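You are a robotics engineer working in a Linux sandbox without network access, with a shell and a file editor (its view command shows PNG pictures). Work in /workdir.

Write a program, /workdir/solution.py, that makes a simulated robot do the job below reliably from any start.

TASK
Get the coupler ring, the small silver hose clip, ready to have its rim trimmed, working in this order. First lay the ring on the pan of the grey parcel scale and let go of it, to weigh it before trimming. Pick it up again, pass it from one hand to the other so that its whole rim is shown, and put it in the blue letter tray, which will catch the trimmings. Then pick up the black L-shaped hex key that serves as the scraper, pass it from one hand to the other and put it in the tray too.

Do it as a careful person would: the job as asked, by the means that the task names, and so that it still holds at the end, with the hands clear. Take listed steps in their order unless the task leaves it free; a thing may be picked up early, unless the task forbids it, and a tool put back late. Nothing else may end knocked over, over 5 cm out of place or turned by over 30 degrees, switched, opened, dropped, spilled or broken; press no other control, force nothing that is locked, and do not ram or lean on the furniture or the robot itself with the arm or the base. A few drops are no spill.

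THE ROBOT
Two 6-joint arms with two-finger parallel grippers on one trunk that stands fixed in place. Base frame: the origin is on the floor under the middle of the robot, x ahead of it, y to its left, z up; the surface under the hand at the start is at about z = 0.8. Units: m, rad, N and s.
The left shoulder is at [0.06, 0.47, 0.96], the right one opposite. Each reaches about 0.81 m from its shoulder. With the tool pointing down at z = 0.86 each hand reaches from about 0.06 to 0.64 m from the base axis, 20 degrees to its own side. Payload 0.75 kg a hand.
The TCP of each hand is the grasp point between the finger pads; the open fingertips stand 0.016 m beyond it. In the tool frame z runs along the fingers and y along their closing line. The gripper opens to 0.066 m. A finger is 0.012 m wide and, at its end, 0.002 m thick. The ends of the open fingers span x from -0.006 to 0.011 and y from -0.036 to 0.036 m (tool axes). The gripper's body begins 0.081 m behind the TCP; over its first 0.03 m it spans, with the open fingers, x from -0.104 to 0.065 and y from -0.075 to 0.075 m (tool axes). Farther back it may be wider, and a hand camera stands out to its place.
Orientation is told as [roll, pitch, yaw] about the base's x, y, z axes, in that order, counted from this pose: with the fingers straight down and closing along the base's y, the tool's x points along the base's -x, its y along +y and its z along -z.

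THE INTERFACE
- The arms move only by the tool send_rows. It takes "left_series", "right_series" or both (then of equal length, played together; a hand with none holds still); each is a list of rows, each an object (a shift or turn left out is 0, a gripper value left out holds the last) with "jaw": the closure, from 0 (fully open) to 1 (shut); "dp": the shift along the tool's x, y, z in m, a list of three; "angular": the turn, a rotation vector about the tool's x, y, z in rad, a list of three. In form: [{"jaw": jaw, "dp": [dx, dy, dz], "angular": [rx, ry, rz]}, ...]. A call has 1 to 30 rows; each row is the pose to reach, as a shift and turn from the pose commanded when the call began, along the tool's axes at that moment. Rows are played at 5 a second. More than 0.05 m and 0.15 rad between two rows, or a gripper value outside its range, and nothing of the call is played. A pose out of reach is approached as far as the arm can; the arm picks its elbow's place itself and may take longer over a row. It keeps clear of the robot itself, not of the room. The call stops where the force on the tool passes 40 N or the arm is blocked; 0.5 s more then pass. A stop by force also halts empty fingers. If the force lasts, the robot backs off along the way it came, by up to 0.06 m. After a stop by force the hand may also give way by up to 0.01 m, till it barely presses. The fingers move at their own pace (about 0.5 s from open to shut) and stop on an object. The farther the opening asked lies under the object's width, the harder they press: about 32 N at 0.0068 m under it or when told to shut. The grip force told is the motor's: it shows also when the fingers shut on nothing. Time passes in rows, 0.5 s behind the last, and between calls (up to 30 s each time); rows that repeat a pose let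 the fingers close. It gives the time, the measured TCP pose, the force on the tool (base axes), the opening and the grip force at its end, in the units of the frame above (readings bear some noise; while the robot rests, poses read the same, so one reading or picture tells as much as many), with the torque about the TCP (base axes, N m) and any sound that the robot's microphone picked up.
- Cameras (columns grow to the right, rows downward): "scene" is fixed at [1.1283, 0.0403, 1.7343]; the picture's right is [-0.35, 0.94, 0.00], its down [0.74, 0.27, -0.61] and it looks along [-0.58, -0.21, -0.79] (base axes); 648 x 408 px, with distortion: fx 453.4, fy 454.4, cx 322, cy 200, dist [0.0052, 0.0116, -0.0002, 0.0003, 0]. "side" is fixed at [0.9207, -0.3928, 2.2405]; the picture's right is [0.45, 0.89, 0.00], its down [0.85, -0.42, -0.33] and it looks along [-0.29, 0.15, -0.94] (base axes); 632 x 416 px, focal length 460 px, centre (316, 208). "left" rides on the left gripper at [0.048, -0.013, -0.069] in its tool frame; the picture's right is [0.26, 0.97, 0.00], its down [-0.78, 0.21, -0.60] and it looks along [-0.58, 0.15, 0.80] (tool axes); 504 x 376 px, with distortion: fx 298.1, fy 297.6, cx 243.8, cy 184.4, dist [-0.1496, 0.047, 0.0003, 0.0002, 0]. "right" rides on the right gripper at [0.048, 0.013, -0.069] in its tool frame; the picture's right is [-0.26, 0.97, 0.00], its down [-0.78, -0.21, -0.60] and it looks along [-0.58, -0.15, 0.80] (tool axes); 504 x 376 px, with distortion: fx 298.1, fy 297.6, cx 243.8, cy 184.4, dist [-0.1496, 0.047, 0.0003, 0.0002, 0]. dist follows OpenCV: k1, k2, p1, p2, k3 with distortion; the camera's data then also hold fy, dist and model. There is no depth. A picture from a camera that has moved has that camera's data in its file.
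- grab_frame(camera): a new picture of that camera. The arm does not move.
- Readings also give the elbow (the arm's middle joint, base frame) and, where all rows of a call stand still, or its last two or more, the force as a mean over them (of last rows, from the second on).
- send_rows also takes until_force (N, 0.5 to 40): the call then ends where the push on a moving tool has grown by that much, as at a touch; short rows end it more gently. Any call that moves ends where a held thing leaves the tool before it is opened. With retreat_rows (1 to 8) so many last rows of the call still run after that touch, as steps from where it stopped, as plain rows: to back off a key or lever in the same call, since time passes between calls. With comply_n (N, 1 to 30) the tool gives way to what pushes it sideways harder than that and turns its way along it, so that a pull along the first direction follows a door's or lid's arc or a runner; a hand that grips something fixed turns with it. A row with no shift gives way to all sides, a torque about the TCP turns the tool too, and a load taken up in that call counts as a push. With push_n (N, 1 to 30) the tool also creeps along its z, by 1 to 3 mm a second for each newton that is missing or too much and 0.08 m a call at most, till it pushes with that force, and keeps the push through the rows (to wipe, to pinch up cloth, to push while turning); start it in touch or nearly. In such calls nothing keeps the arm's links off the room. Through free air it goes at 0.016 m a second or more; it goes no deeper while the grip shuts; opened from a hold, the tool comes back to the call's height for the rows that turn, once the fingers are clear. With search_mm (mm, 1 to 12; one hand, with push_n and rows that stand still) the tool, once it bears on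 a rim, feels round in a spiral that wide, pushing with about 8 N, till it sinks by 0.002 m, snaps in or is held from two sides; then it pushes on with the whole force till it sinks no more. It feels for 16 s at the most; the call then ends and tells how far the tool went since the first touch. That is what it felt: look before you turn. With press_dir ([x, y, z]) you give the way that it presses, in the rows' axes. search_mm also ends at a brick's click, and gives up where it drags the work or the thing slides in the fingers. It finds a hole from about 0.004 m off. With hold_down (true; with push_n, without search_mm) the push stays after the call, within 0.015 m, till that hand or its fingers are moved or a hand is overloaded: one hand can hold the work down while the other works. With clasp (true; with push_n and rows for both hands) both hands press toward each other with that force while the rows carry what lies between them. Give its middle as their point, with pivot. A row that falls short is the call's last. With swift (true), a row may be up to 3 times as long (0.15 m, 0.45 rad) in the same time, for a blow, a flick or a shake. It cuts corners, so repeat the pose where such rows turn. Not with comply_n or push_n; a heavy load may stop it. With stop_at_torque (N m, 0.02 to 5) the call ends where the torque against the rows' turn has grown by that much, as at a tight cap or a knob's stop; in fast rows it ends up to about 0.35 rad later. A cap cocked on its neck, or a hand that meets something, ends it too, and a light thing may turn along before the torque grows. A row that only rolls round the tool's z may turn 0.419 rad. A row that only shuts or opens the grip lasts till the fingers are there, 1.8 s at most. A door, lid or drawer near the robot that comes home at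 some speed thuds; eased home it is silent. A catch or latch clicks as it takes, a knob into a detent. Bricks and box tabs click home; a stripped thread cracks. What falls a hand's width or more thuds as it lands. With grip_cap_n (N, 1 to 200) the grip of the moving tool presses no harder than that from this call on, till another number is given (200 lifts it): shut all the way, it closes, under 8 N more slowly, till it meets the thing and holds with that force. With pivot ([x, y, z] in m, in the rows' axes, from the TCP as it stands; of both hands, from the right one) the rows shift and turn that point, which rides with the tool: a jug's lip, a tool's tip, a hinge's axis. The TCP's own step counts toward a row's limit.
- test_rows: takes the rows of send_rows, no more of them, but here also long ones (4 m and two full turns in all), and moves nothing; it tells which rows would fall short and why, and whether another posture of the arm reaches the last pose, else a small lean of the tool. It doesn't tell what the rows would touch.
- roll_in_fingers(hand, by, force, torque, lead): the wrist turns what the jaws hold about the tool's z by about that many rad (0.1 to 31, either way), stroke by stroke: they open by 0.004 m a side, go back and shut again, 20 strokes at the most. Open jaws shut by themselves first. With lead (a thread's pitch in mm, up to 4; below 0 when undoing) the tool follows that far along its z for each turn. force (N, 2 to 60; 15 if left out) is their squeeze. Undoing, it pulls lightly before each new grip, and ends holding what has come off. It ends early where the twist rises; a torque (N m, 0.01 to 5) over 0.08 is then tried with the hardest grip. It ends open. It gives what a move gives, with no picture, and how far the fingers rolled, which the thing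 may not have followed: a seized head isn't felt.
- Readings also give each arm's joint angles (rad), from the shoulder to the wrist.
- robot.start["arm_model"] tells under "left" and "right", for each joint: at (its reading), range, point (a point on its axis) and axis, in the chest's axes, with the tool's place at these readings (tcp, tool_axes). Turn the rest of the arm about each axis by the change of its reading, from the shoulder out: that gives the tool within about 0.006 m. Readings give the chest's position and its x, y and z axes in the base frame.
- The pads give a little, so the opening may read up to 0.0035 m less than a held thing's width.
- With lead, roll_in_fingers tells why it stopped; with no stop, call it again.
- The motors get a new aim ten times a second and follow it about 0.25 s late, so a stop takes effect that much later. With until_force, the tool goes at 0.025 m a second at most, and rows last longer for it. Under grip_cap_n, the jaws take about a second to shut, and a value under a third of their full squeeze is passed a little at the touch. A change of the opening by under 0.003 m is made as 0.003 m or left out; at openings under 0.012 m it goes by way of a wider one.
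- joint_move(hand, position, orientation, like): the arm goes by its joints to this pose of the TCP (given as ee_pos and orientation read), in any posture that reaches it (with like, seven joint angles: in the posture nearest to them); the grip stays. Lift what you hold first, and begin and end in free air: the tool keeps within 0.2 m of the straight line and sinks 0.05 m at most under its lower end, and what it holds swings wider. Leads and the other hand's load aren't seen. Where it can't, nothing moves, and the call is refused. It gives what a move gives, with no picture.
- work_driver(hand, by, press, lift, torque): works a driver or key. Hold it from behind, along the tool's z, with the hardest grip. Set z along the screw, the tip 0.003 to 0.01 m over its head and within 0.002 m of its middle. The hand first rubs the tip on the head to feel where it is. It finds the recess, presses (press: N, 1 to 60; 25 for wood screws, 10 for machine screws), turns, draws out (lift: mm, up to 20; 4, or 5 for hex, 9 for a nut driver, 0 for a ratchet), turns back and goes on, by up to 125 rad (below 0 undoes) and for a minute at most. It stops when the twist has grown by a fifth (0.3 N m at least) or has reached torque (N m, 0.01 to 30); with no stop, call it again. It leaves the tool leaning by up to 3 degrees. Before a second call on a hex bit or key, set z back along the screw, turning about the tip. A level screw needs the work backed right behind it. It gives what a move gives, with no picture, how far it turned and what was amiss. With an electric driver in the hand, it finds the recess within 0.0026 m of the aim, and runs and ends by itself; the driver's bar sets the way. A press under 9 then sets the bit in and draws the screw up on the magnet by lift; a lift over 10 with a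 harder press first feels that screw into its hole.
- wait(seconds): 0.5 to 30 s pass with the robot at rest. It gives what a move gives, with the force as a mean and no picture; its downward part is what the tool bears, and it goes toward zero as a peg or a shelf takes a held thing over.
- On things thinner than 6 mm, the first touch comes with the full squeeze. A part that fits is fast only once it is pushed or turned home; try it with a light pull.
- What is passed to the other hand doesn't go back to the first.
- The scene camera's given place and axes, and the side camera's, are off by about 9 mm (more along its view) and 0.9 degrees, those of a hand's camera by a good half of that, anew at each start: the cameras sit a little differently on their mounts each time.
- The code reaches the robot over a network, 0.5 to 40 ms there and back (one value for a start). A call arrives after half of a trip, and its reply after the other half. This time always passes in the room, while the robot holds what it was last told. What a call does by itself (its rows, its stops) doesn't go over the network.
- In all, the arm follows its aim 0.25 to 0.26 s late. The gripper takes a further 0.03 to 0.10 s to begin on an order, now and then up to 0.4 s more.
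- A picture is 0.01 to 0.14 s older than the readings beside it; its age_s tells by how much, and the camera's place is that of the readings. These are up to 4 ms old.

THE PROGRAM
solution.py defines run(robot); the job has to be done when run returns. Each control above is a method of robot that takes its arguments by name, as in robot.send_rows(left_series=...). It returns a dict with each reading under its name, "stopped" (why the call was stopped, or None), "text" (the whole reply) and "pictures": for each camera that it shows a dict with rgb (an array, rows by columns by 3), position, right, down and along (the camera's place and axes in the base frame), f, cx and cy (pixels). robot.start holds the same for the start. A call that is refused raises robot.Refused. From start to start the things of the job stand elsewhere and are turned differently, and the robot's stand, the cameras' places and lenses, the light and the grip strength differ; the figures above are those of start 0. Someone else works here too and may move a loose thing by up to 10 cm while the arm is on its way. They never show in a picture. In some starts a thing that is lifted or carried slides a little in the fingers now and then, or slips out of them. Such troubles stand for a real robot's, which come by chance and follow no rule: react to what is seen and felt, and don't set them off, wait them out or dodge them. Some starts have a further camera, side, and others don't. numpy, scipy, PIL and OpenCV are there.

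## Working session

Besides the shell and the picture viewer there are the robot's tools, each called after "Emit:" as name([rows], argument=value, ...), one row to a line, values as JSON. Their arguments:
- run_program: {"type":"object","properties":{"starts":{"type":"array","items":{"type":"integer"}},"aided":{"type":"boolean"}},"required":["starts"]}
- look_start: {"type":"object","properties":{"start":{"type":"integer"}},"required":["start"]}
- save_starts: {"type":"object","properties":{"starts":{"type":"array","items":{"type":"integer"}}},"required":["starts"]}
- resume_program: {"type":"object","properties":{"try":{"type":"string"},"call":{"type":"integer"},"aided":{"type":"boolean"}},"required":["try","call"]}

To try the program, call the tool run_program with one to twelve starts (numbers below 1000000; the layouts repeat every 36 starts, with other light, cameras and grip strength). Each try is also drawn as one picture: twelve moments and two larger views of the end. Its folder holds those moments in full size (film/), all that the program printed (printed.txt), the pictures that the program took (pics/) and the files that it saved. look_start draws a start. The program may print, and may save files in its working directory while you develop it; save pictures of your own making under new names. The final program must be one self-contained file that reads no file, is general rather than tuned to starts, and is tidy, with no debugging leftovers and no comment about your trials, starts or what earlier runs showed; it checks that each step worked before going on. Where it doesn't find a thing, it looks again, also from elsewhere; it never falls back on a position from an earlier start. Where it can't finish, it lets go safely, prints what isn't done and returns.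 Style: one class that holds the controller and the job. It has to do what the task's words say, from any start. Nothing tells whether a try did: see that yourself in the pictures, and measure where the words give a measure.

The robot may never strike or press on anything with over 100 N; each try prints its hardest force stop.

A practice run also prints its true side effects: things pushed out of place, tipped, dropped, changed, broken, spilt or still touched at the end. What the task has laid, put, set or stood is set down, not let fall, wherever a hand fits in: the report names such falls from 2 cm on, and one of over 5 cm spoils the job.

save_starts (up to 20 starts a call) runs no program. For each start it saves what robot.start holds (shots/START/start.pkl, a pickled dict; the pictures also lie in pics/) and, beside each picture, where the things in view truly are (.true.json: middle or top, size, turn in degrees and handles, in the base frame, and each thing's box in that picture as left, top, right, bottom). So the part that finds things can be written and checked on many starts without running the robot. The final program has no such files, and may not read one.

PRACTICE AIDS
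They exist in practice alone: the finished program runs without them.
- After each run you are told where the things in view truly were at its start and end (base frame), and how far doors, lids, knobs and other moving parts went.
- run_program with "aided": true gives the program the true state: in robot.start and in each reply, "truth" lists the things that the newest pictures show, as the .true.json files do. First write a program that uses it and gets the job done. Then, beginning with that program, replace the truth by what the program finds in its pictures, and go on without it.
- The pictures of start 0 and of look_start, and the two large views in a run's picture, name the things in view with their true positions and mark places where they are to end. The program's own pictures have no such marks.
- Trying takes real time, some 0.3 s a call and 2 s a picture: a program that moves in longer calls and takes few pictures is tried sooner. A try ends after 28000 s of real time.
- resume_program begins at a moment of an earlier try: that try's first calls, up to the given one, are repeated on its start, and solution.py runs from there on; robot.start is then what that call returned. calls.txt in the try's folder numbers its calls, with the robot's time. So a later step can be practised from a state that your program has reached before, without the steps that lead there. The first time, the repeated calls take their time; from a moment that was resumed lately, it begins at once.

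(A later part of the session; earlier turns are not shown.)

```bash
cd /workdir && wc -l src/*.py dev/z_debug.py && cat src/e_job.py
```

```text
  126 src/a_geometry.py
   90 src/a_kinematics.py
  255 src/b_vision.py
  137 src/c_finders.py
   65 src/d_grips.py
  656 src/e_job.py
   77 dev/z_debug.py
 1406 total

# ---------------------------------------------------------------- the controller and the job

class RingAndKeyJob:
    """Drives the two arms through the job. A step that goes wrong raises RuntimeError and is tried again."""

    def __init__(self, robot):
        self.robot = robot
        self.ring, self.key, self.scale, self.tray = describe_things()
        self.tool, self.opening, self.upward_force, self.mount = {}, {}, {}, {}
        self.read(robot.start)
        self.aim = dict(self.tool)
        self.lag = {hand: JOINT_LAG.copy() for hand in HANDS}
        self.held = dict.fromkeys(HANDS)
        self.in_hand = dict.fromkeys(HANDS)
        self.camera_on_tool = {hand: np.linalg.inv(self.tool[hand]) @ make_view(robot.start["pictures"][hand]).pose
                               for hand in HANDS}
        self.scene_error = np.zeros(3)

    # ---- the job

    def run(self):
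        steps = [("getting ready", self.get_ready),
                 ("weighing the ring", self.weigh_ring),
                 ("passing the ring and putting it in the tray", lambda: self.deliver(self.ring)),
                 ("passing the key and putting it in the tray", lambda: self.deliver(self.key)),
                 ("checking the tray", self.check_tray)]
        while steps and self.attempt(*steps[0]):
            print("Done:", steps.pop(0)[0])
        self.attempt("clearing the hands", self.clear_hands)
        if steps:
            print("Not done:", "; ".join(name for name, _ in steps))

    def attempt(self, name, step):
        for number in range(ATTEMPTS):
            try:
                if number:
                    self.recover()
                step()
                return True
            except (RuntimeError, self.robot.Refused) as trouble:
                print(f"Trouble in {name}: {trouble}")
        return False

    def get_ready(self):
        for hand in HANDS:
            self.take_aim(hand)
            self.calibrate(hand)
        scene = make_view(self.robot.start["pictures"]["scene"])
        self.first_sight(self.scale, scene, [0.42, 0.0], (0.2, 0.5))
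        self.first_sight(self.tray, scene, [0.65, 0.0], (0.25, 0.45))
        self.survey(self.nearest_hand(self.tray.pose[:3, 3]), self.tray)
        self.survey(OTHER[self.tray.surveyor], self.scale)
        for thing in (self.ring, self.key):
            thing.pose = self.scene_guesses(scene, thing)[0]

    def weigh_ring(self):
        ring = self.ring
        hand = self.holder(ring)
        if hand is None:
            self.find(ring)
            giver = OTHER[min(HANDS, key=lambda h: self.plan_place(h, ring, self.tray).cost)]
            plans = {h: self.plan_place(h, ring, self.scale) for h in HANDS}
            hand = min(HANDS, key=lambda h: plans[h].cost + min(self.plan_grip(h, ring).cost, TOO_COSTLY)
                       + (h != giver) * 0.7 * TOO_COSTLY)
            self.survey(hand, self.scale)
            self.fetch(hand, ring, tilt=min(self.plan_place(hand, ring, self.scale).tilt, 0.6))
        self.put(hand, ring, self.scale)
        self.read(self.robot.wait(seconds=3))

    def deliver(self, thing):
        if self.holder(thing) is None:
            self.find(thing)
            if thing.receiver and self.plan_grip(thing.receiver, thing).cost < TOO_COSTLY:
                self.pick_up(thing.receiver, thing)
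            elif thing.receiver and self.lies_in(thing, self.tray):
                return
            else:
                receiver = min(HANDS, key=lambda h: 2 * self.plan_place(h, thing, self.tray).cost
                               + min(self.plan_grip(OTHER[h], thing, for_passing=True).cost, TOO_COSTLY))
                self.survey(receiver, self.tray)
                thing.receiver = None
                self.fetch(OTHER[receiver], thing, for_passing=True)
        if self.holder(thing) != thing.receiver:
            self.hand_over(self.holder(thing), thing)
        self.put(thing.receiver, thing, self.tray)

    def check_tray(self):
        for thing in (self.ring, self.key):
            if self.holder(thing) is None:
                self.find(thing)
            if self.holder(thing) or not self.lies_in(thing, self.tray):
                self.deliver(thing)

    def recover(self):
        """After trouble: one hand at most keeps each thing, and both hands rise."""
        for hand in HANDS:
            if self.held[hand] is None:
                self.set_opening(hand, max(self.opening[hand], min(self.opening[hand] + 0.016, FULL_OPENING)))
                self.withdraw(hand)
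        for hand in HANDS:
            if self.held[hand]:
                self.withdraw(hand)

    def clear_hands(self):
        for hand in HANDS:
            if self.held[hand]:
                self.set_aside(hand, self.held[hand], hand)
            self.park(hand)

    # ---- picking up, passing and setting down

    def fetch(self, hand, thing, tilt=0.0, for_passing=False):
        """Gets the thing into the hand; where it lies awkwardly for that, it is first laid better."""
        if self.plan_grip(hand, thing, for_passing).cost > TOO_COSTLY:
            mover = min(HANDS, key=lambda h: self.plan_grip(h, thing).cost + (h != hand) * TOO_COSTLY / 2)
            self.pick_up(mover, thing)
            self.set_aside(mover, thing, hand)
            self.find(thing)
        self.pick_up(hand, thing, tilt, for_passing)

    def pick_up(self, hand, thing, tilt=0.0, for_passing=False):
        self.make_room(hand)
        plan = self.plan_grip(hand, thing, for_passing, tilt)
        standoffs = [0.1, 0.04, 0.014]
        for _ in range(8):
            if plan.cost > 3 * TOO_COSTLY:
                raise RuntimeError(f"the {hand} hand can't get at the {thing.name}")
            if not standoffs:
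                break
            standoff = standoffs[0]
            self.set_opening(hand, FULL_OPENING if standoff > 0.02 else thing.opening)
            back = plan.pose @ pose_of([0.25 * standoff, 0, 0])
            self.move(hand, shifted(back, standoff * (UP - 0.6 * plan.pose[:3, 2] * [1, 1, 0])), 0.005 + 0.05 * standoff)
            self.look_closer(hand, thing, standoff)
            before, plan = plan, self.plan_grip(hand, thing, for_passing, tilt, plan.pose if standoff < 0.1 else None)
            if angle_between(before.pose, plan.pose) > 0.25 and standoff < 0.1:
                standoffs = [0.04, 0.014]
            elif distance(before.pose, plan.pose) < 0.004 + 0.4 * standoff:
                standoffs.pop(0)
        else:
            raise RuntimeError(f"the {hand} hand doesn't settle over the {thing.name}")
        self.touch_down(hand, plan.pose, 0.012, 0.002)
        if self.tool[hand][2, 3] > plan.pose[2, 3] + 0.011:
            raise RuntimeError(f"the {hand} hand met something above the {thing.name}")
        self.grasp(hand, thing, np.linalg.inv(plan.pose) @ thing.pose)
        self.withdraw(hand)
        self.look_at_hold(hand)

    def hand_over(self, giver, thing):
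        receiver = OTHER[giver]
        pitch = np.clip(self.plan_place(receiver, thing, self.tray).tilt, 0.2, 0.4)
        self.set_opening(receiver, FULL_OPENING)
        self.make_room(giver)
        for _ in range(3):
            offered, grip = self.plan_meeting(giver, thing, pitch)
            self.move(giver, offered, 0.015)
            if self.look_at_hold(giver) < 0.2:
                break
        seen = self.tool[giver] @ self.in_hand[giver]
        self.move(receiver, seen @ grip @ pose_of([0.02, 0, -0.13]), 0.03)
        seen = self.watch(receiver, seen, grip @ pose_of([0.02, 0, -0.085]), 0.035)
        if thing is self.key:
            asides = [pose_of(rotation=turn(x=angle)) @ grip @ pose_of([0.02, 0, -0.075]) for angle in (-0.45, 0.45)]
            seen = self.watch(receiver, seen, min(asides, key=lambda aside: (seen @ aside)[0, 3]), 0.012, (0.04, 0.2, 0.015))
        seen = self.watch(receiver, seen, grip @ pose_of([0, 0, -0.04]), 0.015)
        for _ in range(3):
            seen = self.watch(receiver, seen, grip, 0.008)
            if distance(seen @ grip, self.tool[receiver]) < 0.003:
                break
        self.grasp(receiver, thing, np.linalg.inv(self.tool[receiver]) @ seen)
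        self.held[giver], thing.receiver = None, receiver
        self.set_opening(giver, FULL_OPENING)
        self.withdraw(giver)
        self.park(giver)

    def put(self, hand, thing, box):
        """Sets the held thing down on the scale or in the tray and sees that it lies there."""
        self.make_room(hand)
        self.track(box)
        self.set_down(hand, thing, box)
        meant = to_base(thing.pose, thing.middle)
        box_pose = self.measure(self.find(thing, hand), box)
        if not self.lies_in(thing, box, box_pose):
            if box_pose is not None and np.linalg.norm(meant - to_base(thing.pose, thing.middle)) < 0.04:
                box.pose = shifted(box.pose, (box_pose[:3, 3] - box.pose[:3, 3] + meant - to_base(thing.pose, thing.middle)) * [1, 1, 0])
            raise RuntimeError(f"the {thing.name} hasn't come to lie in its place at the {box.name}")

    def set_aside(self, hand, thing, for_hand):
        self.make_room(hand)
        self.set_down(hand, thing, None, for_hand)

    def set_down(self, hand, thing, box, for_hand=None):
        for _ in range(3):
            plan = self.plan_place(hand, thing, box, for_hand)
            if plan.cost > 3 * TOO_COSTLY:
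                raise RuntimeError(f"the {hand} hand can't reach a place for the {thing.name}")
            self.move(hand, shifted(plan.pose, 0.09 * UP), 0.02)
            if self.look_at_hold(hand) < 0.15:
                break
        self.touch_down(hand, plan.pose, 0.025, 0.005)
        if self.tool[hand][2, 3] > plan.pose[2, 3] + 0.019:
            raise RuntimeError(f"the {hand} hand met something on its way down")
        self.held[hand], thing.pose = None, self.lying(thing, self.tool[hand] @ self.in_hand[hand])
        self.set_opening(hand, min(self.opening[hand] + 0.016, FULL_OPENING))
        self.withdraw(hand)

    def grasp(self, hand, thing, in_hand):
        for _ in range(3):
            if self.set_opening(hand, 0.0):
                break
        if not thing.widths[0] < self.opening[hand] < thing.widths[1]:
            raise RuntimeError(f"the {hand} hand shut to {self.opening[hand]:.4f} m, so not on the {thing.name}")
        self.held[hand], self.in_hand[hand] = thing, in_hand

    def holder(self, thing):
        return next((hand for hand in HANDS if self.held[hand] is thing), None)

    def check_hold(self, hand):
        thing = self.held[hand]
        if thing and self.opening[hand] < thing.widths[0] * 0.8:
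            self.held[hand], thing.pose = None, self.lying(thing, self.tool[hand] @ self.in_hand[hand])
            self.read(self.robot.wait(seconds=2))
            raise RuntimeError(f"the {thing.name} slipped out of the {hand} hand")

    # ---- planning

    def nearest_hand(self, point):
        return min(HANDS, key=lambda hand: np.linalg.norm(point - SHOULDER[hand]))

    def surface_at(self, points):
        height = np.full(np.shape(points)[:-1], TABLE_Z)
        for box in (self.scale, self.tray):
            height = np.where(beyond(box.pose, box.size[:2] / 2, points) < 0, TABLE_Z + box.floor, height)
        return height

    def lying(self, thing, pose):
        """The pose that the thing takes when it lies flat below this one."""
        pose = levelled(pose, to_base(pose, thing.middle))
        return shifted(pose, (self.surface_at(to_base(pose, thing.middle)) + thing.height / 2 - pose[2, 3]) * UP)

    def lies_in(self, thing, box, box_pose=None):
        inner = (box.pose if box_pose is None else box_pose) @ box.middle
        return beyond(inner, box.inner, to_base(thing.pose, thing.middle)) < -0.015

    def obstacles(self, points, apart_from):
        """For all that stands up from the table: how far the points are beside it, and its top."""
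        yield points[..., 0] - PLATE_EDGE, PLATE_Z
        yield beyond(self.scale.pose, SCALE_SIZE[:2] / 2, points), TABLE_Z + SCALE_SIZE[2]
        yield np.abs(beyond(self.tray.pose, TRAY_SIZE[:2] / 2 - 0.003, points)) - 0.003, TABLE_Z + TRAY_SIZE[2]
        for thing in (self.ring, self.key):
            if thing is not apart_from and thing.pose is not None and self.holder(thing) is None:
                body = to_base(self.lying(thing, thing.pose), thing.body)
                yield cKDTree(body[:, :2]).query(points[..., :2])[0] - 0.003, body[:, 2].max()

    def best_plan(self, hand, thing, poses, costs, floors, opening, load=np.zeros((0, 3))):
        """The cheapest tool pose over surfaces at these heights, with the arm's strain and all that is in the way."""
        costs = costs + strain(hand, poses)
        kept = np.argsort(costs)[:6000]
        poses, costs, floors = poses[kept], costs[kept], np.broadcast_to(floors, costs.shape)[kept]
        points, laid = to_base(poses, np.vstack([BODY_POINTS, finger_points(opening)])), to_base(poses, load)
        laid[..., 2] = floors[:, None]
        points = np.concatenate([points, laid], axis=1)
        gap = points[:, :len(BODY_POINTS), 2].min(1) - floors + 0.004
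        for beside, top in self.obstacles(points, thing):
            gap = np.where(top > floors + 0.003, np.minimum(gap, np.maximum(beside, points[..., 2] - top).min(1)), gap)
        costs = costs + excess(0.025 - gap, 0.008) + excess(0.006 - gap, 0.0015)
        pose = poses[costs.argmin()]
        return SimpleNamespace(pose=pose, cost=costs.min(), tilt=np.arcsin(-pose[2, 0]))

    def plan_grip(self, hand, thing, for_passing=False, tilt=0.0, like=None):
        """The best grip on a lying thing; like is a tool pose whose turn should be kept."""
        lying = self.lying(thing, thing.pose)
        poses, costs = ring_grips(lying) if thing is self.ring else key_grips(lying, for_passing)
        costs = costs + excess(tilt + np.arcsin(poses[:, 2, 0]), 0.1) * (tilt > 0)
        if like is not None:
            costs = costs + np.minimum(15 * angle_between(poses, like), 5) + 50 * np.linalg.norm(poses[:, :2, 3] - like[:2, 3], axis=1)
        plan = self.best_plan(hand, thing, poses, costs, lying[2, 3] - thing.height / 2, thing.opening)
        plan.pose = shifted(plan.pose, (to_base(thing.pose, thing.pivot) - to_base(lying, thing.pivot)))
        return plan

    def plan_place(self, hand, thing, box, for_hand=None):
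        """The best tool pose for setting a thing down on a box or, with no box, anywhere handy for for_hand.

        For a thing that the hand doesn't hold yet, it takes a grip at whatever tilt suits the place.
        """
        if box:
            step = 0.008 if box is self.scale else 0.012
            spots = to_base(box.pose @ box.middle, grid(span(box.inner[0], step), span(box.inner[1], step), [0.0]))
< truncated lines 299-403 >
...ene = self.standing(box, scene, fit.pose)
                return
            for hand in HANDS:
                self.drive(hand, self.parking_pose(hand))
            scene = self.look("scene")
        raise RuntimeError(f"the {box.name} isn't to be seen")

    def standing(self, box, view, pose):
        pose = display_behind(view, pose) if box is self.scale else pose
        return pose_of([*pose[:2, 3], TABLE_Z], turn(z=yaw_of(pose[:3, 0])))

    def track(self, box):
        """Follows the scale or the tray with the scene camera, in case it has been moved."""
        scene = self.look("scene")
        stayed = fit_outline(scene, box.outline, box.in_scene, [0.002] * 3 + [0.01] * 3, (3, 2), box.signed, box.image(scene))
        if stayed.support < 0.6:
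            fit = find_box(scene, box, box.in_scene[:2, 3], (0.14, 0.14))
            if fit.support > max(stayed.support + 0.15, 0.5):
                now = self.standing(box, scene, fit.pose)
                box.pose, box.in_scene = shifted(now, box.pose[:3, 3] - box.in_scene[:3, 3]), now
                box.surveyor = None

    def measure(self, view, box):
        """The pose of the scale or the tray in a hand camera's view, or None if it isn't clear."""
        fit = find_box(view, box, box.pose[:2, 3], (0.085, 0.085), yaw_of(box.pose[:3, 0]) + span(0.12, 0.04), 0.04)
        return fit.pose if fit.support > 0.55 and fit.shown > 0.3 else None

    def survey(self, hand, box):
        """Measures the place of the scale or the tray with the camera of the hand that is to work there."""
        if box.surveyor == hand:
            return
        self.make_room(hand)
        self.set_opening(hand, FULL_OPENING)
        heading = yaw_of(box.pose[:3, 3] - SHOULDER[hand])
        for turned in (0.0, 0.5, -0.5):
            ahead = turn(z=heading + turned)[:, 0]
            self.move(hand, pose_of(box.pose[:3, 3] - ahead * box.size[0] * 0.55 + 0.22 * UP, tool_rotation(heading + turned)), 0.02)
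            pose = self.measure(self.look(hand), box)
            if pose is not None:
                pose = levelled(pose, self.tool[hand][:3, 3])
                box.pose, box.surveyor = pose_of([*pose[:2, 3], TABLE_Z], box.pose[:3, :3]), hand
                self.scene_error = box.pose[:3, 3] - box.in_scene[:3, 3]
                return
            self.track(box)
        raise RuntimeError(f"the {hand} hand's camera doesn't find the {box.name}")

    def scene_guesses(self, scene, thing):
        """Where the scene camera makes out the thing, the likeliest place first."""
        plane = pose_of([0.5, 0.0, TABLE_Z + thing.height / 2])
        poses = [shifted(pose, self.scene_error) for pose, _ in thing.candidates(scene, plane, (0.38, 0.62), 12)]
        return [pose for pose in poses if to_base(pose, thing.middle)[0] > PLATE_EDGE] or poses

    def search_spots(self, thing):
        """Where to look for a thing: where it was, where the scene camera sees it, and then all over the table."""
        yield to_base(thing.pose, thing.middle)
        for hand in HANDS:
            self.park(hand)
        for box in (self.scale, self.tray):
            self.track(box)
        for pose in self.scene_guesses(self.look("scene"), thing)[:3]:
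            yield to_base(pose, thing.middle)
        spots = grid([0.25, 0.4, 0.55, 0.7], span(0.4, 0.2), [TABLE_Z])
        yield from spots[np.argsort(np.linalg.norm(spots - to_base(thing.pose, thing.middle), axis=1))]

    def find(self, thing, hand=None):
        """Finds a lying thing with a hand's camera, and gives the view that shows it."""
        best = None
        for spot in self.search_spots(thing):
            hand = hand or min(HANDS, key=lambda h: max(np.linalg.norm((spot - SHOULDER[h])[:2]), 0.6) + 0.1 * distance(self.tool[h], pose_of(spot)))
            self.make_room(hand)
            self.set_opening(hand, FULL_OPENING)
            heading = yaw_of(spot - SHOULDER[hand]) if spot[0] > 0.27 else -SIDE[hand] * 0.5
            self.move(hand, pose_of([*spot[:2], self.surface_at(spot) + 0.17], tool_rotation(heading)) @ pose_of([0.04, 0, 0]), 0.03)
            fit = self.sight(self.look(hand), thing, spot)
            if fit.quality > thing.sure:
                thing.pose = fit.pose
                return fit.view
            best, hand = max(best or fit, fit, key=lambda f: f.quality), None
        if best.quality < thing.sure / 2:
            raise RuntimeError(f"the {thing.name} isn't to be seen")
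        thing.pose = best.pose
        return best.view

    def sight(self, view, thing, spot):
        """The best fit of a thing that lies on the table, the scale or in the tray, somewhere about a spot."""
        heights = [TABLE_Z] + [TABLE_Z + self.scale.floor] * int(beyond(self.scale.pose, SCALE_SIZE[:2] / 2, spot) < 0.03)
        fits = []
        for height in heights:
            for pose, score in thing.candidates(view, pose_of([*spot[:2], height + thing.height / 2]), (0.2, 0.2), 3):
                fit = fit_outline(view, thing.outline, pose, [0.01, 0.01, 0.008, 0.03, 0.03, 0.1], (4, 2, 2), thing.signed)
                fit.quality = score * fit.support * (to_base(fit.pose, thing.middle)[0] > PLATE_EDGE)
                fits.append(fit)
        fit = max(fits, key=lambda fit: fit.quality)
        fit.view, fit.pose = view, housing_turn(view, fit.pose) if thing is self.ring else fit.pose
        return fit

    def look_closer(self, hand, thing, standoff):
        """Measures a lying thing anew from a hand that hovers over it."""
        view = self.look(hand)
        lying = self.lying(thing, thing.pose)
        expected = shifted(lying, to_base(thing.pose, thing.pivot) - to_base(lying, thing.pivot))
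        if thing is self.key or standoff > 0.05:
            expected[2, 3] = lying[2, 3]
        fit = refit(view, thing, [expected], 0.006 + 0.25 * standoff, (0.04, 0.04, 0.1))
        if fit.support < thing.borne_out or fit.shown < 0.25:
            raise RuntimeError(f"the {thing.name} is no longer where it was")
        thing.pose = housing_turn(view, fit.pose, 0.02) if thing is self.ring else fit.pose

    def swung(self, hand, pose, most):
        """Poses of a held thing that may have swung about the line between the pads, the given one first."""
        pads = np.linalg.inv(self.in_hand[hand]) @ pose_of([PAD_MIDDLE, 0, TIP_Z - 0.005])
        return [pose @ pads @ pose_of(rotation=turn(y=angle)) @ np.linalg.inv(pads) for angle in sorted(span(most, 0.2), key=abs)]

    def look_at_hold(self, hand):
        """Measures how a thing lies in the hand, and tells how far it has turned there."""
        thing, before, view = self.held[hand], self.in_hand[hand], self.look(hand)
        fit = refit(view, thing, self.swung(hand, self.tool[hand] @ before, 1.4), 0.009, (0.06, 0.06, 0.06))
        if fit.support > thing.borne_out + 0.15 and fit.shown > 0.25:
            pose = housing_turn(view, fit.pose, 0.05) if thing is self.ring else fit.pose
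            self.in_hand[hand] = np.linalg.inv(self.tool[hand]) @ pose
        return angle_between(before, self.in_hand[hand])

    def watch(self, receiver, seen, stance, slack, tilts=None):
        """Moves the receiver to a stance, given in the frame of the offered thing, and measures the thing from there."""
        giver = OTHER[receiver]
        thing = self.held[giver]
        self.move(receiver, seen @ stance, 0.3 * slack)
        view = self.look(receiver)
        fit = refit(view, thing, self.swung(giver, seen, 0.2 * (thing is self.ring or bool(tilts))), slack, tilts or thing.tilts)
        if fit.support < thing.borne_out:
            raise RuntimeError(f"the {receiver} hand doesn't see the {thing.name} in the other hand")
        return fit.pose

    # ---- moving

    def read(self, reply):
        for hand in HANDS:
            rotation = Rotation.from_euler("xyz", reply[f"{hand}_orientation"]).as_matrix() @ FINGERS_DOWN
            self.tool[hand] = pose_of(reply[f"{hand}_ee_pos"], rotation)
            self.opening[hand] = reply[f"{hand}_gripper_width"]
            self.upward_force[hand] = reply[f"{hand}_wrist_force"][2]

    def take_aim(self, hand):
        """Sets the commanded pose to the measured one, so that rows start from a known pose."""
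        aim = self.tool[hand]
        angles = Rotation.from_matrix(aim[:3, :3] @ FINGERS_DOWN).as_euler("xyz")
        self.aim[hand] = aim
        self.read(self.robot.joint_move(hand=hand, position=aim[:3, 3].tolist(), orientation=angles.tolist()))

    def play(self, hand, aims, **row_extras):
        """Sends tool aims as rows, and tells whether all were played in full."""
        for first in range(0, len(aims), 20):
            steps = np.linalg.inv(self.aim[hand]) @ np.array(aims[first:first + 20])
            rows = [dict(dp=step[:3, 3].tolist(), angular=rotation_vector(step[:3, :3]).tolist(), **row_extras) for step in steps]
            reply = self.robot.send_rows(**{f"{hand}_series": rows})
            self.read(reply)
            self.aim[hand] = self.aim[hand] @ steps[-1]
            cut_short = reply["stopped"] or "out of reach" in reply["text"]
            if cut_short:
                self.take_aim(hand)
            for holder in HANDS:
                self.check_hold(holder)
            if cut_short:
                return False
        return True

    def set_opening(self, hand, opening):
        if opening and abs(opening - self.opening[hand]) < 0.002:
            return True
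        return self.play(hand, [self.aim[hand]], jaw=float(1 - opening / FULL_OPENING))

    def drive(self, hand, goal):
        """One move to the goal, with each joint's aim leading it by the lag that it showed last."""
        path, lag = self.clear_path(hand, goal), self.lag[hand]
        rising, moving = path[-1] > path[-12], np.ptp(path, axis=0) > 0.002
        lead = np.where(np.gradient(path, axis=0) > 0, lag[0], lag[1])
        lead[-6:] = np.where(rising, lag[0], lag[1])
        aims = rows_along(self.aim[hand], [pose_for(hand, joints) for joints in
                                           np.minimum(path + np.where(moving, lead, lag.mean(0)), JOINT_TOPS)])
        played = self.play(hand, aims + aims[-1:])
        if played and np.linalg.norm(wrist_vector(hand, self.tool[hand])) < 0.595:
            joints = joints_for(hand, self.tool[hand])
            went = joints - path[0]
            one_way = np.ptp(path, axis=0) < np.abs(path[-1] - path[0]) + 0.001
            rose = np.where(one_way & (np.abs(went) > 0.002), went > 0, rising)
            telling = moving & (one_way | (np.abs(path[-1] - path[-12]) > 0.005))
            lag += 0.7 * (joints_for(hand, self.aim[hand]) - joints - lag) * (telling & [rose, ~rose])
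            lag[:] = np.clip(lag, JOINT_LAG - LAG_SPREAD, JOINT_LAG + LAG_SPREAD)
        return played

    def move(self, hand, goal, tolerance):
        """Goes to the goal, or as near as the arm reaches, over all that is in the way."""
        goal = pulled_in(hand, goal)
        for _ in range(4):
            if distance(self.tool[hand], goal) < tolerance and angle_between(self.tool[hand], goal) < 0.015 + 5 * tolerance:
                return
            if not self.drive(hand, goal) and distance(self.tool[hand], goal) > tolerance + 0.01:
                # In an arm that is nearly straight, the joints' friction alone reads as a great force.
                if np.linalg.norm(wrist_vector(hand, self.tool[hand])) < 0.57:
                    raise RuntimeError(f"the {hand} arm was stopped on its way")

    def clear_path(self, hand, goal):
        """The joint path to a goal, arched where the hand would pass close over something."""
        path = joint_path(hand, self.tool[hand], goal)
        if distance(self.tool[hand], goal) < 0.08 and angle_between(self.tool[hand], goal) < 0.35:
            return path
        poses = np.array([pose_for(hand, joints) for joints in path])
        load = [to_base(self.in_hand[hand], self.held[hand].body)] if self.held[hand] else []
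        points = to_base(poses, np.vstack([BODY_POINTS, finger_points(self.opening[hand])] + load))
        short = TABLE_Z + 0.03 - points[..., 2].min(1)
        for beside, top in self.obstacles(points, None):
            short = np.maximum(short, np.where(beside < 0.03, top + 0.025 - points[..., 2], -1).max(1))
        arch = np.sin(np.linspace(0, np.pi, len(path)))
        lift = np.clip((short / np.maximum(arch, 0.3))[6:-6].max(), 0, 0.08)
        return np.array([joints_for(hand, pulled_in(hand, shifted(pose, lift * up * UP))) for pose, up in zip(poses, arch)]) if lift else path

    def touch_down(self, hand, goal, start, ease):
        """Lowers the hand from a height over the goal till it no longer follows its aim, and eases off."""
        self.drive(hand, pulled_in(hand, shifted(goal, start * UP)))
        joints = joints_for(hand, self.aim[hand])
        joints[1] = joints_for(hand, self.tool[hand])[1] + min(self.lag[hand][1, 1], 0.01)
        aim, pressed, free_force = pose_for(hand, joints), 0.0, np.inf
        while True:
            tool = self.tool[hand]
            if tool[2, 3] < goal[2, 3] - 0.025:
                raise RuntimeError(f"the {hand} hand found no surface")
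            gain = 0.6 if pressed < 0.003 else 0.0
            aside = (pulled_in(hand, shifted(goal, (tool - goal)[2, 3] * UP)) - tool)[:3, 3]
            aim = pulled_in(hand, pose_of(aim[:3, 3] + gain * aside - DOWN_STEP * UP,
                                          turn(*gain * rotation_vector(goal[:3, :3] @ tool[:3, :3].T)) @ aim[:3, :3]), 0.6045)
            if not self.play(hand, rows_along(self.aim[hand], [aim])):
                aim = self.aim[hand]
            sunk = tool[2, 3] - self.tool[hand][2, 3]
            if sunk > 0.6 * DOWN_STEP and sunk > pressed / 2:
                pressed, free_force = 0.0, self.upward_force[hand]
                continue
            pressed += DOWN_STEP - sunk
            enough = 0.009 if self.tool[hand][2, 3] < goal[2, 3] + 0.008 else 0.02
            if pressed > enough or (pressed > 0.005 and self.upward_force[hand] > min(free_force + 7, 22)):
                break
        self.play(hand, [shifted(self.aim[hand], (pressed + ease) * UP)])

    def withdraw(self, hand):
        """Draws the hand away from what it worked at: up from the table, or back from the other hand."""
        tool = self.tool[hand]
        if tool[2, 2] > -0.55:
            self.move(hand, tool @ pose_of([0, 0, -0.07]), 0.02)
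        elif tool[2, 3] < 0.91:
            self.move(hand, pose_of([*tool[:2, 3], 0.925], tool[:3, :3]), 0.015)

    def parking_pose(self, hand):
        return pose_of([0.25, SIDE[hand] * 0.44, 1.03], tool_rotation(-SIDE[hand] * 0.2))

    def park(self, hand):
        self.withdraw(hand) if self.tool[hand][2, 3] < 0.91 else None
        self.move(hand, self.parking_pose(hand), 0.04)

    def make_room(self, hand):
        self.park(OTHER[hand])


def run(robot):
    RingAndKeyJob(robot).run()
```

```bash
cd /workdir && ls runs | tail -20 && ls runs/009_start6 | head -80 && cat dev/z_debug.py
```

```text
003_start0
004_start5
004_start8
005_start5
006_start8
007_start0
007_start1
007_start6
007_start9
008_start0
008_start17
008_start6
008_start9
009_start0
009_start6
009_start9
calls.txt
dbg.txt
film
film.png
log.pkl
ov_004.jpg
ov_007.jpg
ov_010.jpg
ov_013.jpg
ov_015.jpg
ov_017.jpg
ov_020.jpg
ov_022.jpg
ov_032.jpg
ov_036.jpg
ov_051.jpg
ov_053.jpg
ov_056.jpg
ov_059.jpg
ov_061.jpg
ov_071.jpg
ov_074.jpg
ov_078.jpg
ov_080.jpg
ov_082.jpg
ov_084.jpg
ov_092.jpg
ov_093.jpg
ov_108.jpg
ov_110.jpg
ov_114.jpg
ov_116.jpg
ov_123.jpg
ov_127.jpg
ov_129.jpg
ov_132.jpg
ov_144.jpg
ov_147.jpg
ov_151.jpg
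ov_159.jpg
ov_165.jpg
ov_169.jpg
ov_176.jpg
ov_182.jpg
ov_186.jpg
ov_194.jpg
ov_200.jpg
ov_204.jpg
ov_210.jpg
ov_216.jpg
ov_220.jpg
ov_228.jpg
ov_234.jpg
ov_238.jpg
ov_244.jpg
ov_250.jpg
ov_254.jpg
ov_259.jpg
ov_264.jpg
pics
printed.txt
solution.py
views.pkl


# ======== dev only ========
import pickle, time, os
np.set_printoptions(precision=4, suppress=True, linewidth=200)
LOG = []; VIEWS = []
import builtins
def print(*a):
    builtins.print(*a, file=open('dbg.txt', 'a'))
    if str(a[0]).startswith(('Trouble', 'Not done')): builtins.print(SPY.n, *a)
class Spy:
    def __init__(s, r): s.r = r; s.start = r.start; s.Refused = r.Refused; s.n = 0; s.truth = r.start.get('truth'); s.clock = 0
    def __getattr__(s, name):
        def f(**kw):
            r = getattr(s.r, name)(**kw); s.n += 1
            s.truth = r.get('truth', s.truth); s.clock = r.get('clock', s.clock)
            t = r['text']
            if r.get('stopped') or (name != 'grab_frame' and not t.startswith('clock')) or 'heard' in t:
                print('   !! call', s.n, name, r.get('stopped'), '|', t[:t.find('clock:')][:250].replace('\n', ' '), [l for l in t.split('\n') if 'heard' in l])
            LOG.append((s.n, name, kw, {k: v for k, v in r.items() if k not in ('pictures', 'text')}))
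            return r
        return f
def _draw(v, pose, ol, text):
    im = np.ascontiguousarray(np.uint8(v.rgb[..., ::-1])); im[v.free == 0] = im[v.free == 0] // 2 + np.uint8([30, 0, 30])
    for p in outline_pixels(v, pose, ol)[1]:
        if np.abs(p).max() < 3000: cv2.circle(im, tuple(np.int32(np.round(p))), 1, (0, 255, 0), -1)
    cv2.line(im, *[tuple(np.int32(np.clip(q, -3000, 3000))) for q in project(v, to_base(pose, [[0, 0, 0], [.012, 0, 0]]))], (0, 0, 255), 1)
    cv2.putText(im, text, (4, 368), 0, .55, (0, 255, 255), 2); cv2.imwrite('ov_%03d.jpg' % SPY.n, im)
def _rec(kind, view, what, fit, **kw):
    VIEWS.append(dict(cam=dict(focal=view.focal, centre=view.centre, dist=view.dist), n=SPY.n, kind=kind, what=what.name, pose=view.pose, rgb=np.uint8(view.rgb), free=view.free > 0, fit=fit.pose, support=fit.support, tool=dict(JOB.tool), truth=SPY.truth, **kw))
_refit, _find_box = refit, find_box
def refit(view, thing, guesses, slack, tilts):
    import sys
    fit = _refit(view, thing, guesses, slack, tilts); expected = guesses[0]
    d = (to_base(fit.pose, thing.pivot) - to_base(expected, thing.pivot)) * 1e3
    P = housing_turn(view, fit.pose, .02) if thing.name == 'ring' else fit.pose
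    print('  [%d] %s %s sup %.2f shown %.2f moved %s rot %s hturn %.0f' % (SPY.n, sys._getframe(1).f_code.co_name, thing.name, fit.support, fit.shown, d.round(1), np.degrees(rotation_vector(expected[:3, :3].T @ fit.pose[:3, :3])).round(0), np.degrees(yaw_of(expected[:3, :3].T @ P[:3, 0]))))
    _draw(view, P, thing.outline, '%d %.2f' % (SPY.n, fit.support)); _rec('refit', view, thing, fit, expected=expected, guesses=guesses, slack=slack, tilts=tilts)
    return fit
def find_box(view, box, *a):
    fit = _find_box(view, box, *a)
    print('  [%d] box %s sup %.2f shown %.2f at %s tilt %.1f' % (SPY.n, box.name, fit.support, fit.shown, fit.pose[:3, 3].round(3), np.degrees(np.arccos(fit.pose[2, 2]))))
    _draw(view, fit.pose, box.outline, '%d %.2f' % (SPY.n, fit.support)); _rec('box', view, box, fit, args=a)
    return fit
def _wrap(name, after=None):
    f = getattr(RingAndKeyJob, name)
    def g(self, *a, **k):
        if not after: print('[%d] t%.0f %s %s' % (SPY.n, SPY.clock, name, ' '.join(getattr(x, 'name', x) for x in a if isinstance(x, str) or hasattr(x, 'name'))))
        r = f(self, *a, **k)
        if after: after(self, r, *a)
        return r
    setattr(RingAndKeyJob, name, g)
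for _n in ('pick_up', 'hand_over', 'put', 'set_aside', 'find', 'survey', 'recover'): _wrap(_n)
def _sight(self, fit, view, thing, spot):
    print('  [%d] sight %s q %.2f sup %.2f shown %.2f at %s off %s' % (SPY.n, thing.name, fit.quality, fit.support, fit.shown, to_base(fit.pose, thing.middle).round(3), ((to_base(fit.pose, thing.middle) - spot) * 1e3).round(0)))
    _draw(view, fit.pose, thing.outline, '%d q%.2f' % (SPY.n, fit.quality)); _rec('sight', view, thing, fit, spot=spot)
_wrap('sight', _sight)
def _touch(self, r, hand, goal, *a):
    print('  [%d] touched, off goal mm %s tilt %.0f' % (SPY.n, ((self.tool[hand] - goal)[:3, 3] * 1e3).round(1), np.degrees(np.arccos(-goal[2, 2]))))
_wrap('touch_down', _touch)
_wrap('grasp', lambda self, r, hand, thing, ih: print('  [%d] grasp w %.4f in hand %s' % (SPY.n, self.opening[hand], (ih[:3, 3] * 1e3).round(1))))
_wrap('survey', lambda self, r, hand, box: print('    box now', box.pose[:2, 3].round(3)))
def _pp(self, plan, hand, thing, *a):
    if self.held[hand] is thing: print('  place cost %.1f tilt %.0f at %s' % (plan.cost, np.degrees(plan.tilt), plan.pose[:3, 3].round(3)))
_wrap('plan_place', _pp)
_mv = RingAndKeyJob.move
def _move(self, hand, goal, tol):
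    n = SPY.n; _mv(self, hand, goal, tol); e = distance(self.tool[hand], pulled_in(hand, goal))
    if e > tol: print('    (move took %d calls, left %.1f mm of %.1f)' % (SPY.n - n, e * 1e3, tol * 1e3))
RingAndKeyJob.move = _move
def run(robot):
    global SPY, JOB
    SPY = Spy(robot); JOB = RingAndKeyJob(SPY); t = time.process_time()
    try: JOB.run()
    finally:
        print('calls', SPY.n, 'cpu', round(time.process_time() - t), 'lag', {h: (JOB.lag[h] * 1e3).round(0).tolist() for h in HANDS})
        pickle.dump(LOG, open('log.pkl', 'wb')); pickle.dump(VIEWS, open('views.pkl', 'wb'))
```

```bash
cd /workdir && sed -n 290,410p src/e_job.py
```

```text
        else:
            spots = grid(np.arange(0.25, 0.55, 0.025), span(0.4, 0.025), [0.0])
        reach = np.linalg.norm((spots - SHOULDER[hand])[:, :2], axis=1)
        spots = spots[reach < max(reach.min() + 0.1, 0.63)]
        spots[:, 2] = self.surface_at(spots)
        heading = yaw_of(spots.mean(0) - SHOULDER[hand])
        steepest = 0.95 if box is self.scale else 0.65
        reserved = self.key_place() if box is self.tray and self.held[hand] is thing is self.ring else None
        poses, costs, floors = [], [], []
        for turned, tilt in product(span(2.4, 0.2), np.arange(-0.35, steepest, 0.07)):
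            rotation = tool_rotation(heading + turned, tilt)
            in_hand = self.in_hand[hand] if self.held[hand] is thing else self.likely_hold(thing, tilt)
            load = to_base(in_hand, thing.body)
            slant = np.arccos(min(abs((rotation @ in_hand[:3, 2])[2]), 1.0))
            if slant > 0.6 and self.held[hand] is thing and abs(tilt) > 0.04:
                continue
            lowest = (np.vstack([load, finger_points(0.004)[:4]]) @ rotation.T)[:, 2].min()
            tools = pose_of(spots - rotation @ [PAD_MIDDLE, 0, TIP_Z] * [1, 1, 0] - lowest * UP, rotation)
            body = to_base(tools, load)
            cost = (tilt / 0.35) ** 2 + 0.1 * turned ** 2 + min((slant / 0.2) ** 2, 10)
            if box:
                outside = beyond(box.pose @ box.middle, box.inner, body).max(1)
                cost = cost + excess(outside + 0.04, 0.018) + excess(outside + 0.002, 0.002)
                if reserved is not None:
                    cost = cost + np.minimum(excess(0.03 - reserved.query(body[..., :2])[0].min(1), 0.008), 15)
            else:
                ground = self.surface_at(body + 0.5 * (body - body.mean(1, keepdims=True)))
                away = np.linalg.norm((to_base(tools, [to_base(in_hand, thing.pivot)])[:, 0] - SHOULDER[for_hand])[:, :2], axis=1)
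                cost = (cost + 100 * (np.ptp(ground, axis=1) > 0) + 100 * (beyond(self.tray.pose, TRAY_SIZE[:2] / 2, spots) < 0.05)
                        + 4 * (spots[:, 2] > TABLE_Z) + excess(away - 0.56, 0.02) + excess(0.26 - body[..., 0].min(1), 0.01)
                        + 5 * np.linalg.norm(spots[:, :2] - self.tool[hand][:2, 3], axis=1))
            poses.append(tools), costs.append(cost), floors.append(spots[:, 2])
        load = to_base(self.in_hand[hand], thing.body) if self.held[hand] is thing else np.zeros((0, 3))
        return self.best_plan(hand, thing, np.concatenate(poses), np.concatenate(costs), np.concatenate(floors),
                              thing.widths[1] + 0.008, load)

    def key_place(self):
        """The part of the tray that the key and the fingers that bring it will take up."""
        plan = min((self.plan_place(hand, self.key, self.tray) for hand in HANDS), key=lambda plan: plan.cost)
        points = np.vstack([to_base(self.likely_hold(self.key, plan.tilt), self.key.body), finger_points(self.key.opening)[:8]])
        return cKDTree(to_base(plan.pose, points)[:, :2])

    def likely_hold(self, thing, tilt):
        """Where a thing will lie in a hand that takes it square, pitched by this tilt."""
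        return np.linalg.inv(self.taking_pose(thing, np.eye(4), taking_grips(thing)[0], tilt))

    def taking_pose(self, thing, pose, taking, pitch):
        """The receiving tool's pose for one of the taking grips, pitched about its closing line."""
        on_housing = thing is self.ring and housing_angle(np.eye(4), taking[:3, 1]) < 30
        depth = 0.0065 if thing is self.ring else 0.01
        return (pose @ pose_of([0.003 * on_housing, 0, 0]) @ taking @ pose_of(rotation=turn(y=-pitch))
                @ pose_of([-PAD_MIDDLE, 0, depth - TIP_Z]))

    def plan_meeting(self, giver, thing, pitch):
        """The giver's pose for the hand-over, and the grip that the receiver is to take."""
        receiver, options = OTHER[giver], []
        for taking in taking_grips(thing):
            in_giver = self.in_hand[giver] @ taking
            crossing = np.degrees(np.arccos(min(abs(in_giver[1, 1]), 1.0)))
            if in_giver[2, 2] > 0:
                continue
            cost = 0.0
            if thing is self.ring:
                cost = (np.interp(housing_angle(np.eye(4), taking[:3, 1]), [0, 15, 45, 58], [3, 6, 6, 0])
                        + excess(75 - crossing, 12) + excess(58 - crossing, 3))
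            for yaw in span(0.5, 0.25):
                square = turn(z=SIDE[giver] * np.pi / 2 + yaw) @ turn(y=np.pi / 2) @ turn(z=np.pi)
                pose = pose_of(MEETING_POINT, square) @ np.linalg.inv(taking)
                offered = pose @ np.linalg.inv(self.in_hand[giver])
                roll = joints_for(giver, offered)[5] - joints_for(giver, self.tool[giver])[5]
                options.append((cost + strain(giver, offered) + strain(receiver, self.taking_pose(thing, pose, taking, pitch))
                                + 4 * yaw ** 2 + 0.1 * abs(roll) + excess(0.3 - to_base(offered, BODY_POINTS)[:, 0].min(), 0.05),
                                offered, self.taking_pose(thing, np.eye(4), taking, pitch)))
        return min(options, key=lambda option: option[0])[1:]

    # ---- looking

    def look(self, camera):
        picture = self.robot.grab_frame(camera=camera)["pictures"][camera]
        if camera not in HANDS:
            return make_view(picture)
        self.tool[camera] = make_view(picture).pose @ np.linalg.inv(self.camera_on_tool[camera])
        view = make_view(picture, self.mount[camera])
        mask_fingers(view, self.tool[camera], self.opening[camera])
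        return view

    def calibrate(self, hand):
        """Finds how the hand's camera sits on its mount from where it shows the fingers."""
        self.set_opening(hand, FULL_OPENING)
        for _ in range(3):
            picture = self.robot.grab_frame(camera=hand)["pictures"][hand]
            fit = camera_mount(picture, make_view(picture).pose @ np.linalg.inv(self.camera_on_tool[hand]), self.opening[hand])
            if fit.support > 0.7:
                self.mount[hand] = fit.mount
                return
            self.drive(hand, shifted(self.tool[hand], [0.03, SIDE[hand] * 0.04, 0.0]))
        raise RuntimeError(f"the {hand} camera doesn't show the fingers clearly")

    def first_sight(self, box, scene, centre, half):
        """Finds the scale or the tray in the scene camera's picture, if need be with the arms drawn aside."""
        for _ in range(2):
            fit = find_box(scene, box, centre, half)
            fit = find_box(scene, box, fit.pose[:2, 3], (0.1, 0.1))
            if fit.support > 0.45:
                box.pose = box.in_scene = self.standing(box, scene, fit.pose)
                return
            for hand in HANDS:
                self.drive(hand, self.parking_pose(hand))
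            scene = self.look("scene")
        raise RuntimeError(f"the {box.name} isn't to be seen")

    def standing(self, box, view, pose):
        pose = display_behind(view, pose) if box is self.scale else pose
        return pose_of([*pose[:2, 3], TABLE_Z], turn(z=yaw_of(pose[:3, 0])))

    def track(self, box):
        """Follows the scale or the tray with the scene camera, in case it has been moved."""
        scene = self.look("scene")
        stayed = fit_outline(scene, box.outline, box.in_scene, [0.002] * 3 + [0.01] * 3, (3, 2), box.signed, box.image(scene))
        if stayed.support < 0.6:
            fit = find_box(scene, box, box.in_scene[:2, 3], (0.14, 0.14))
```

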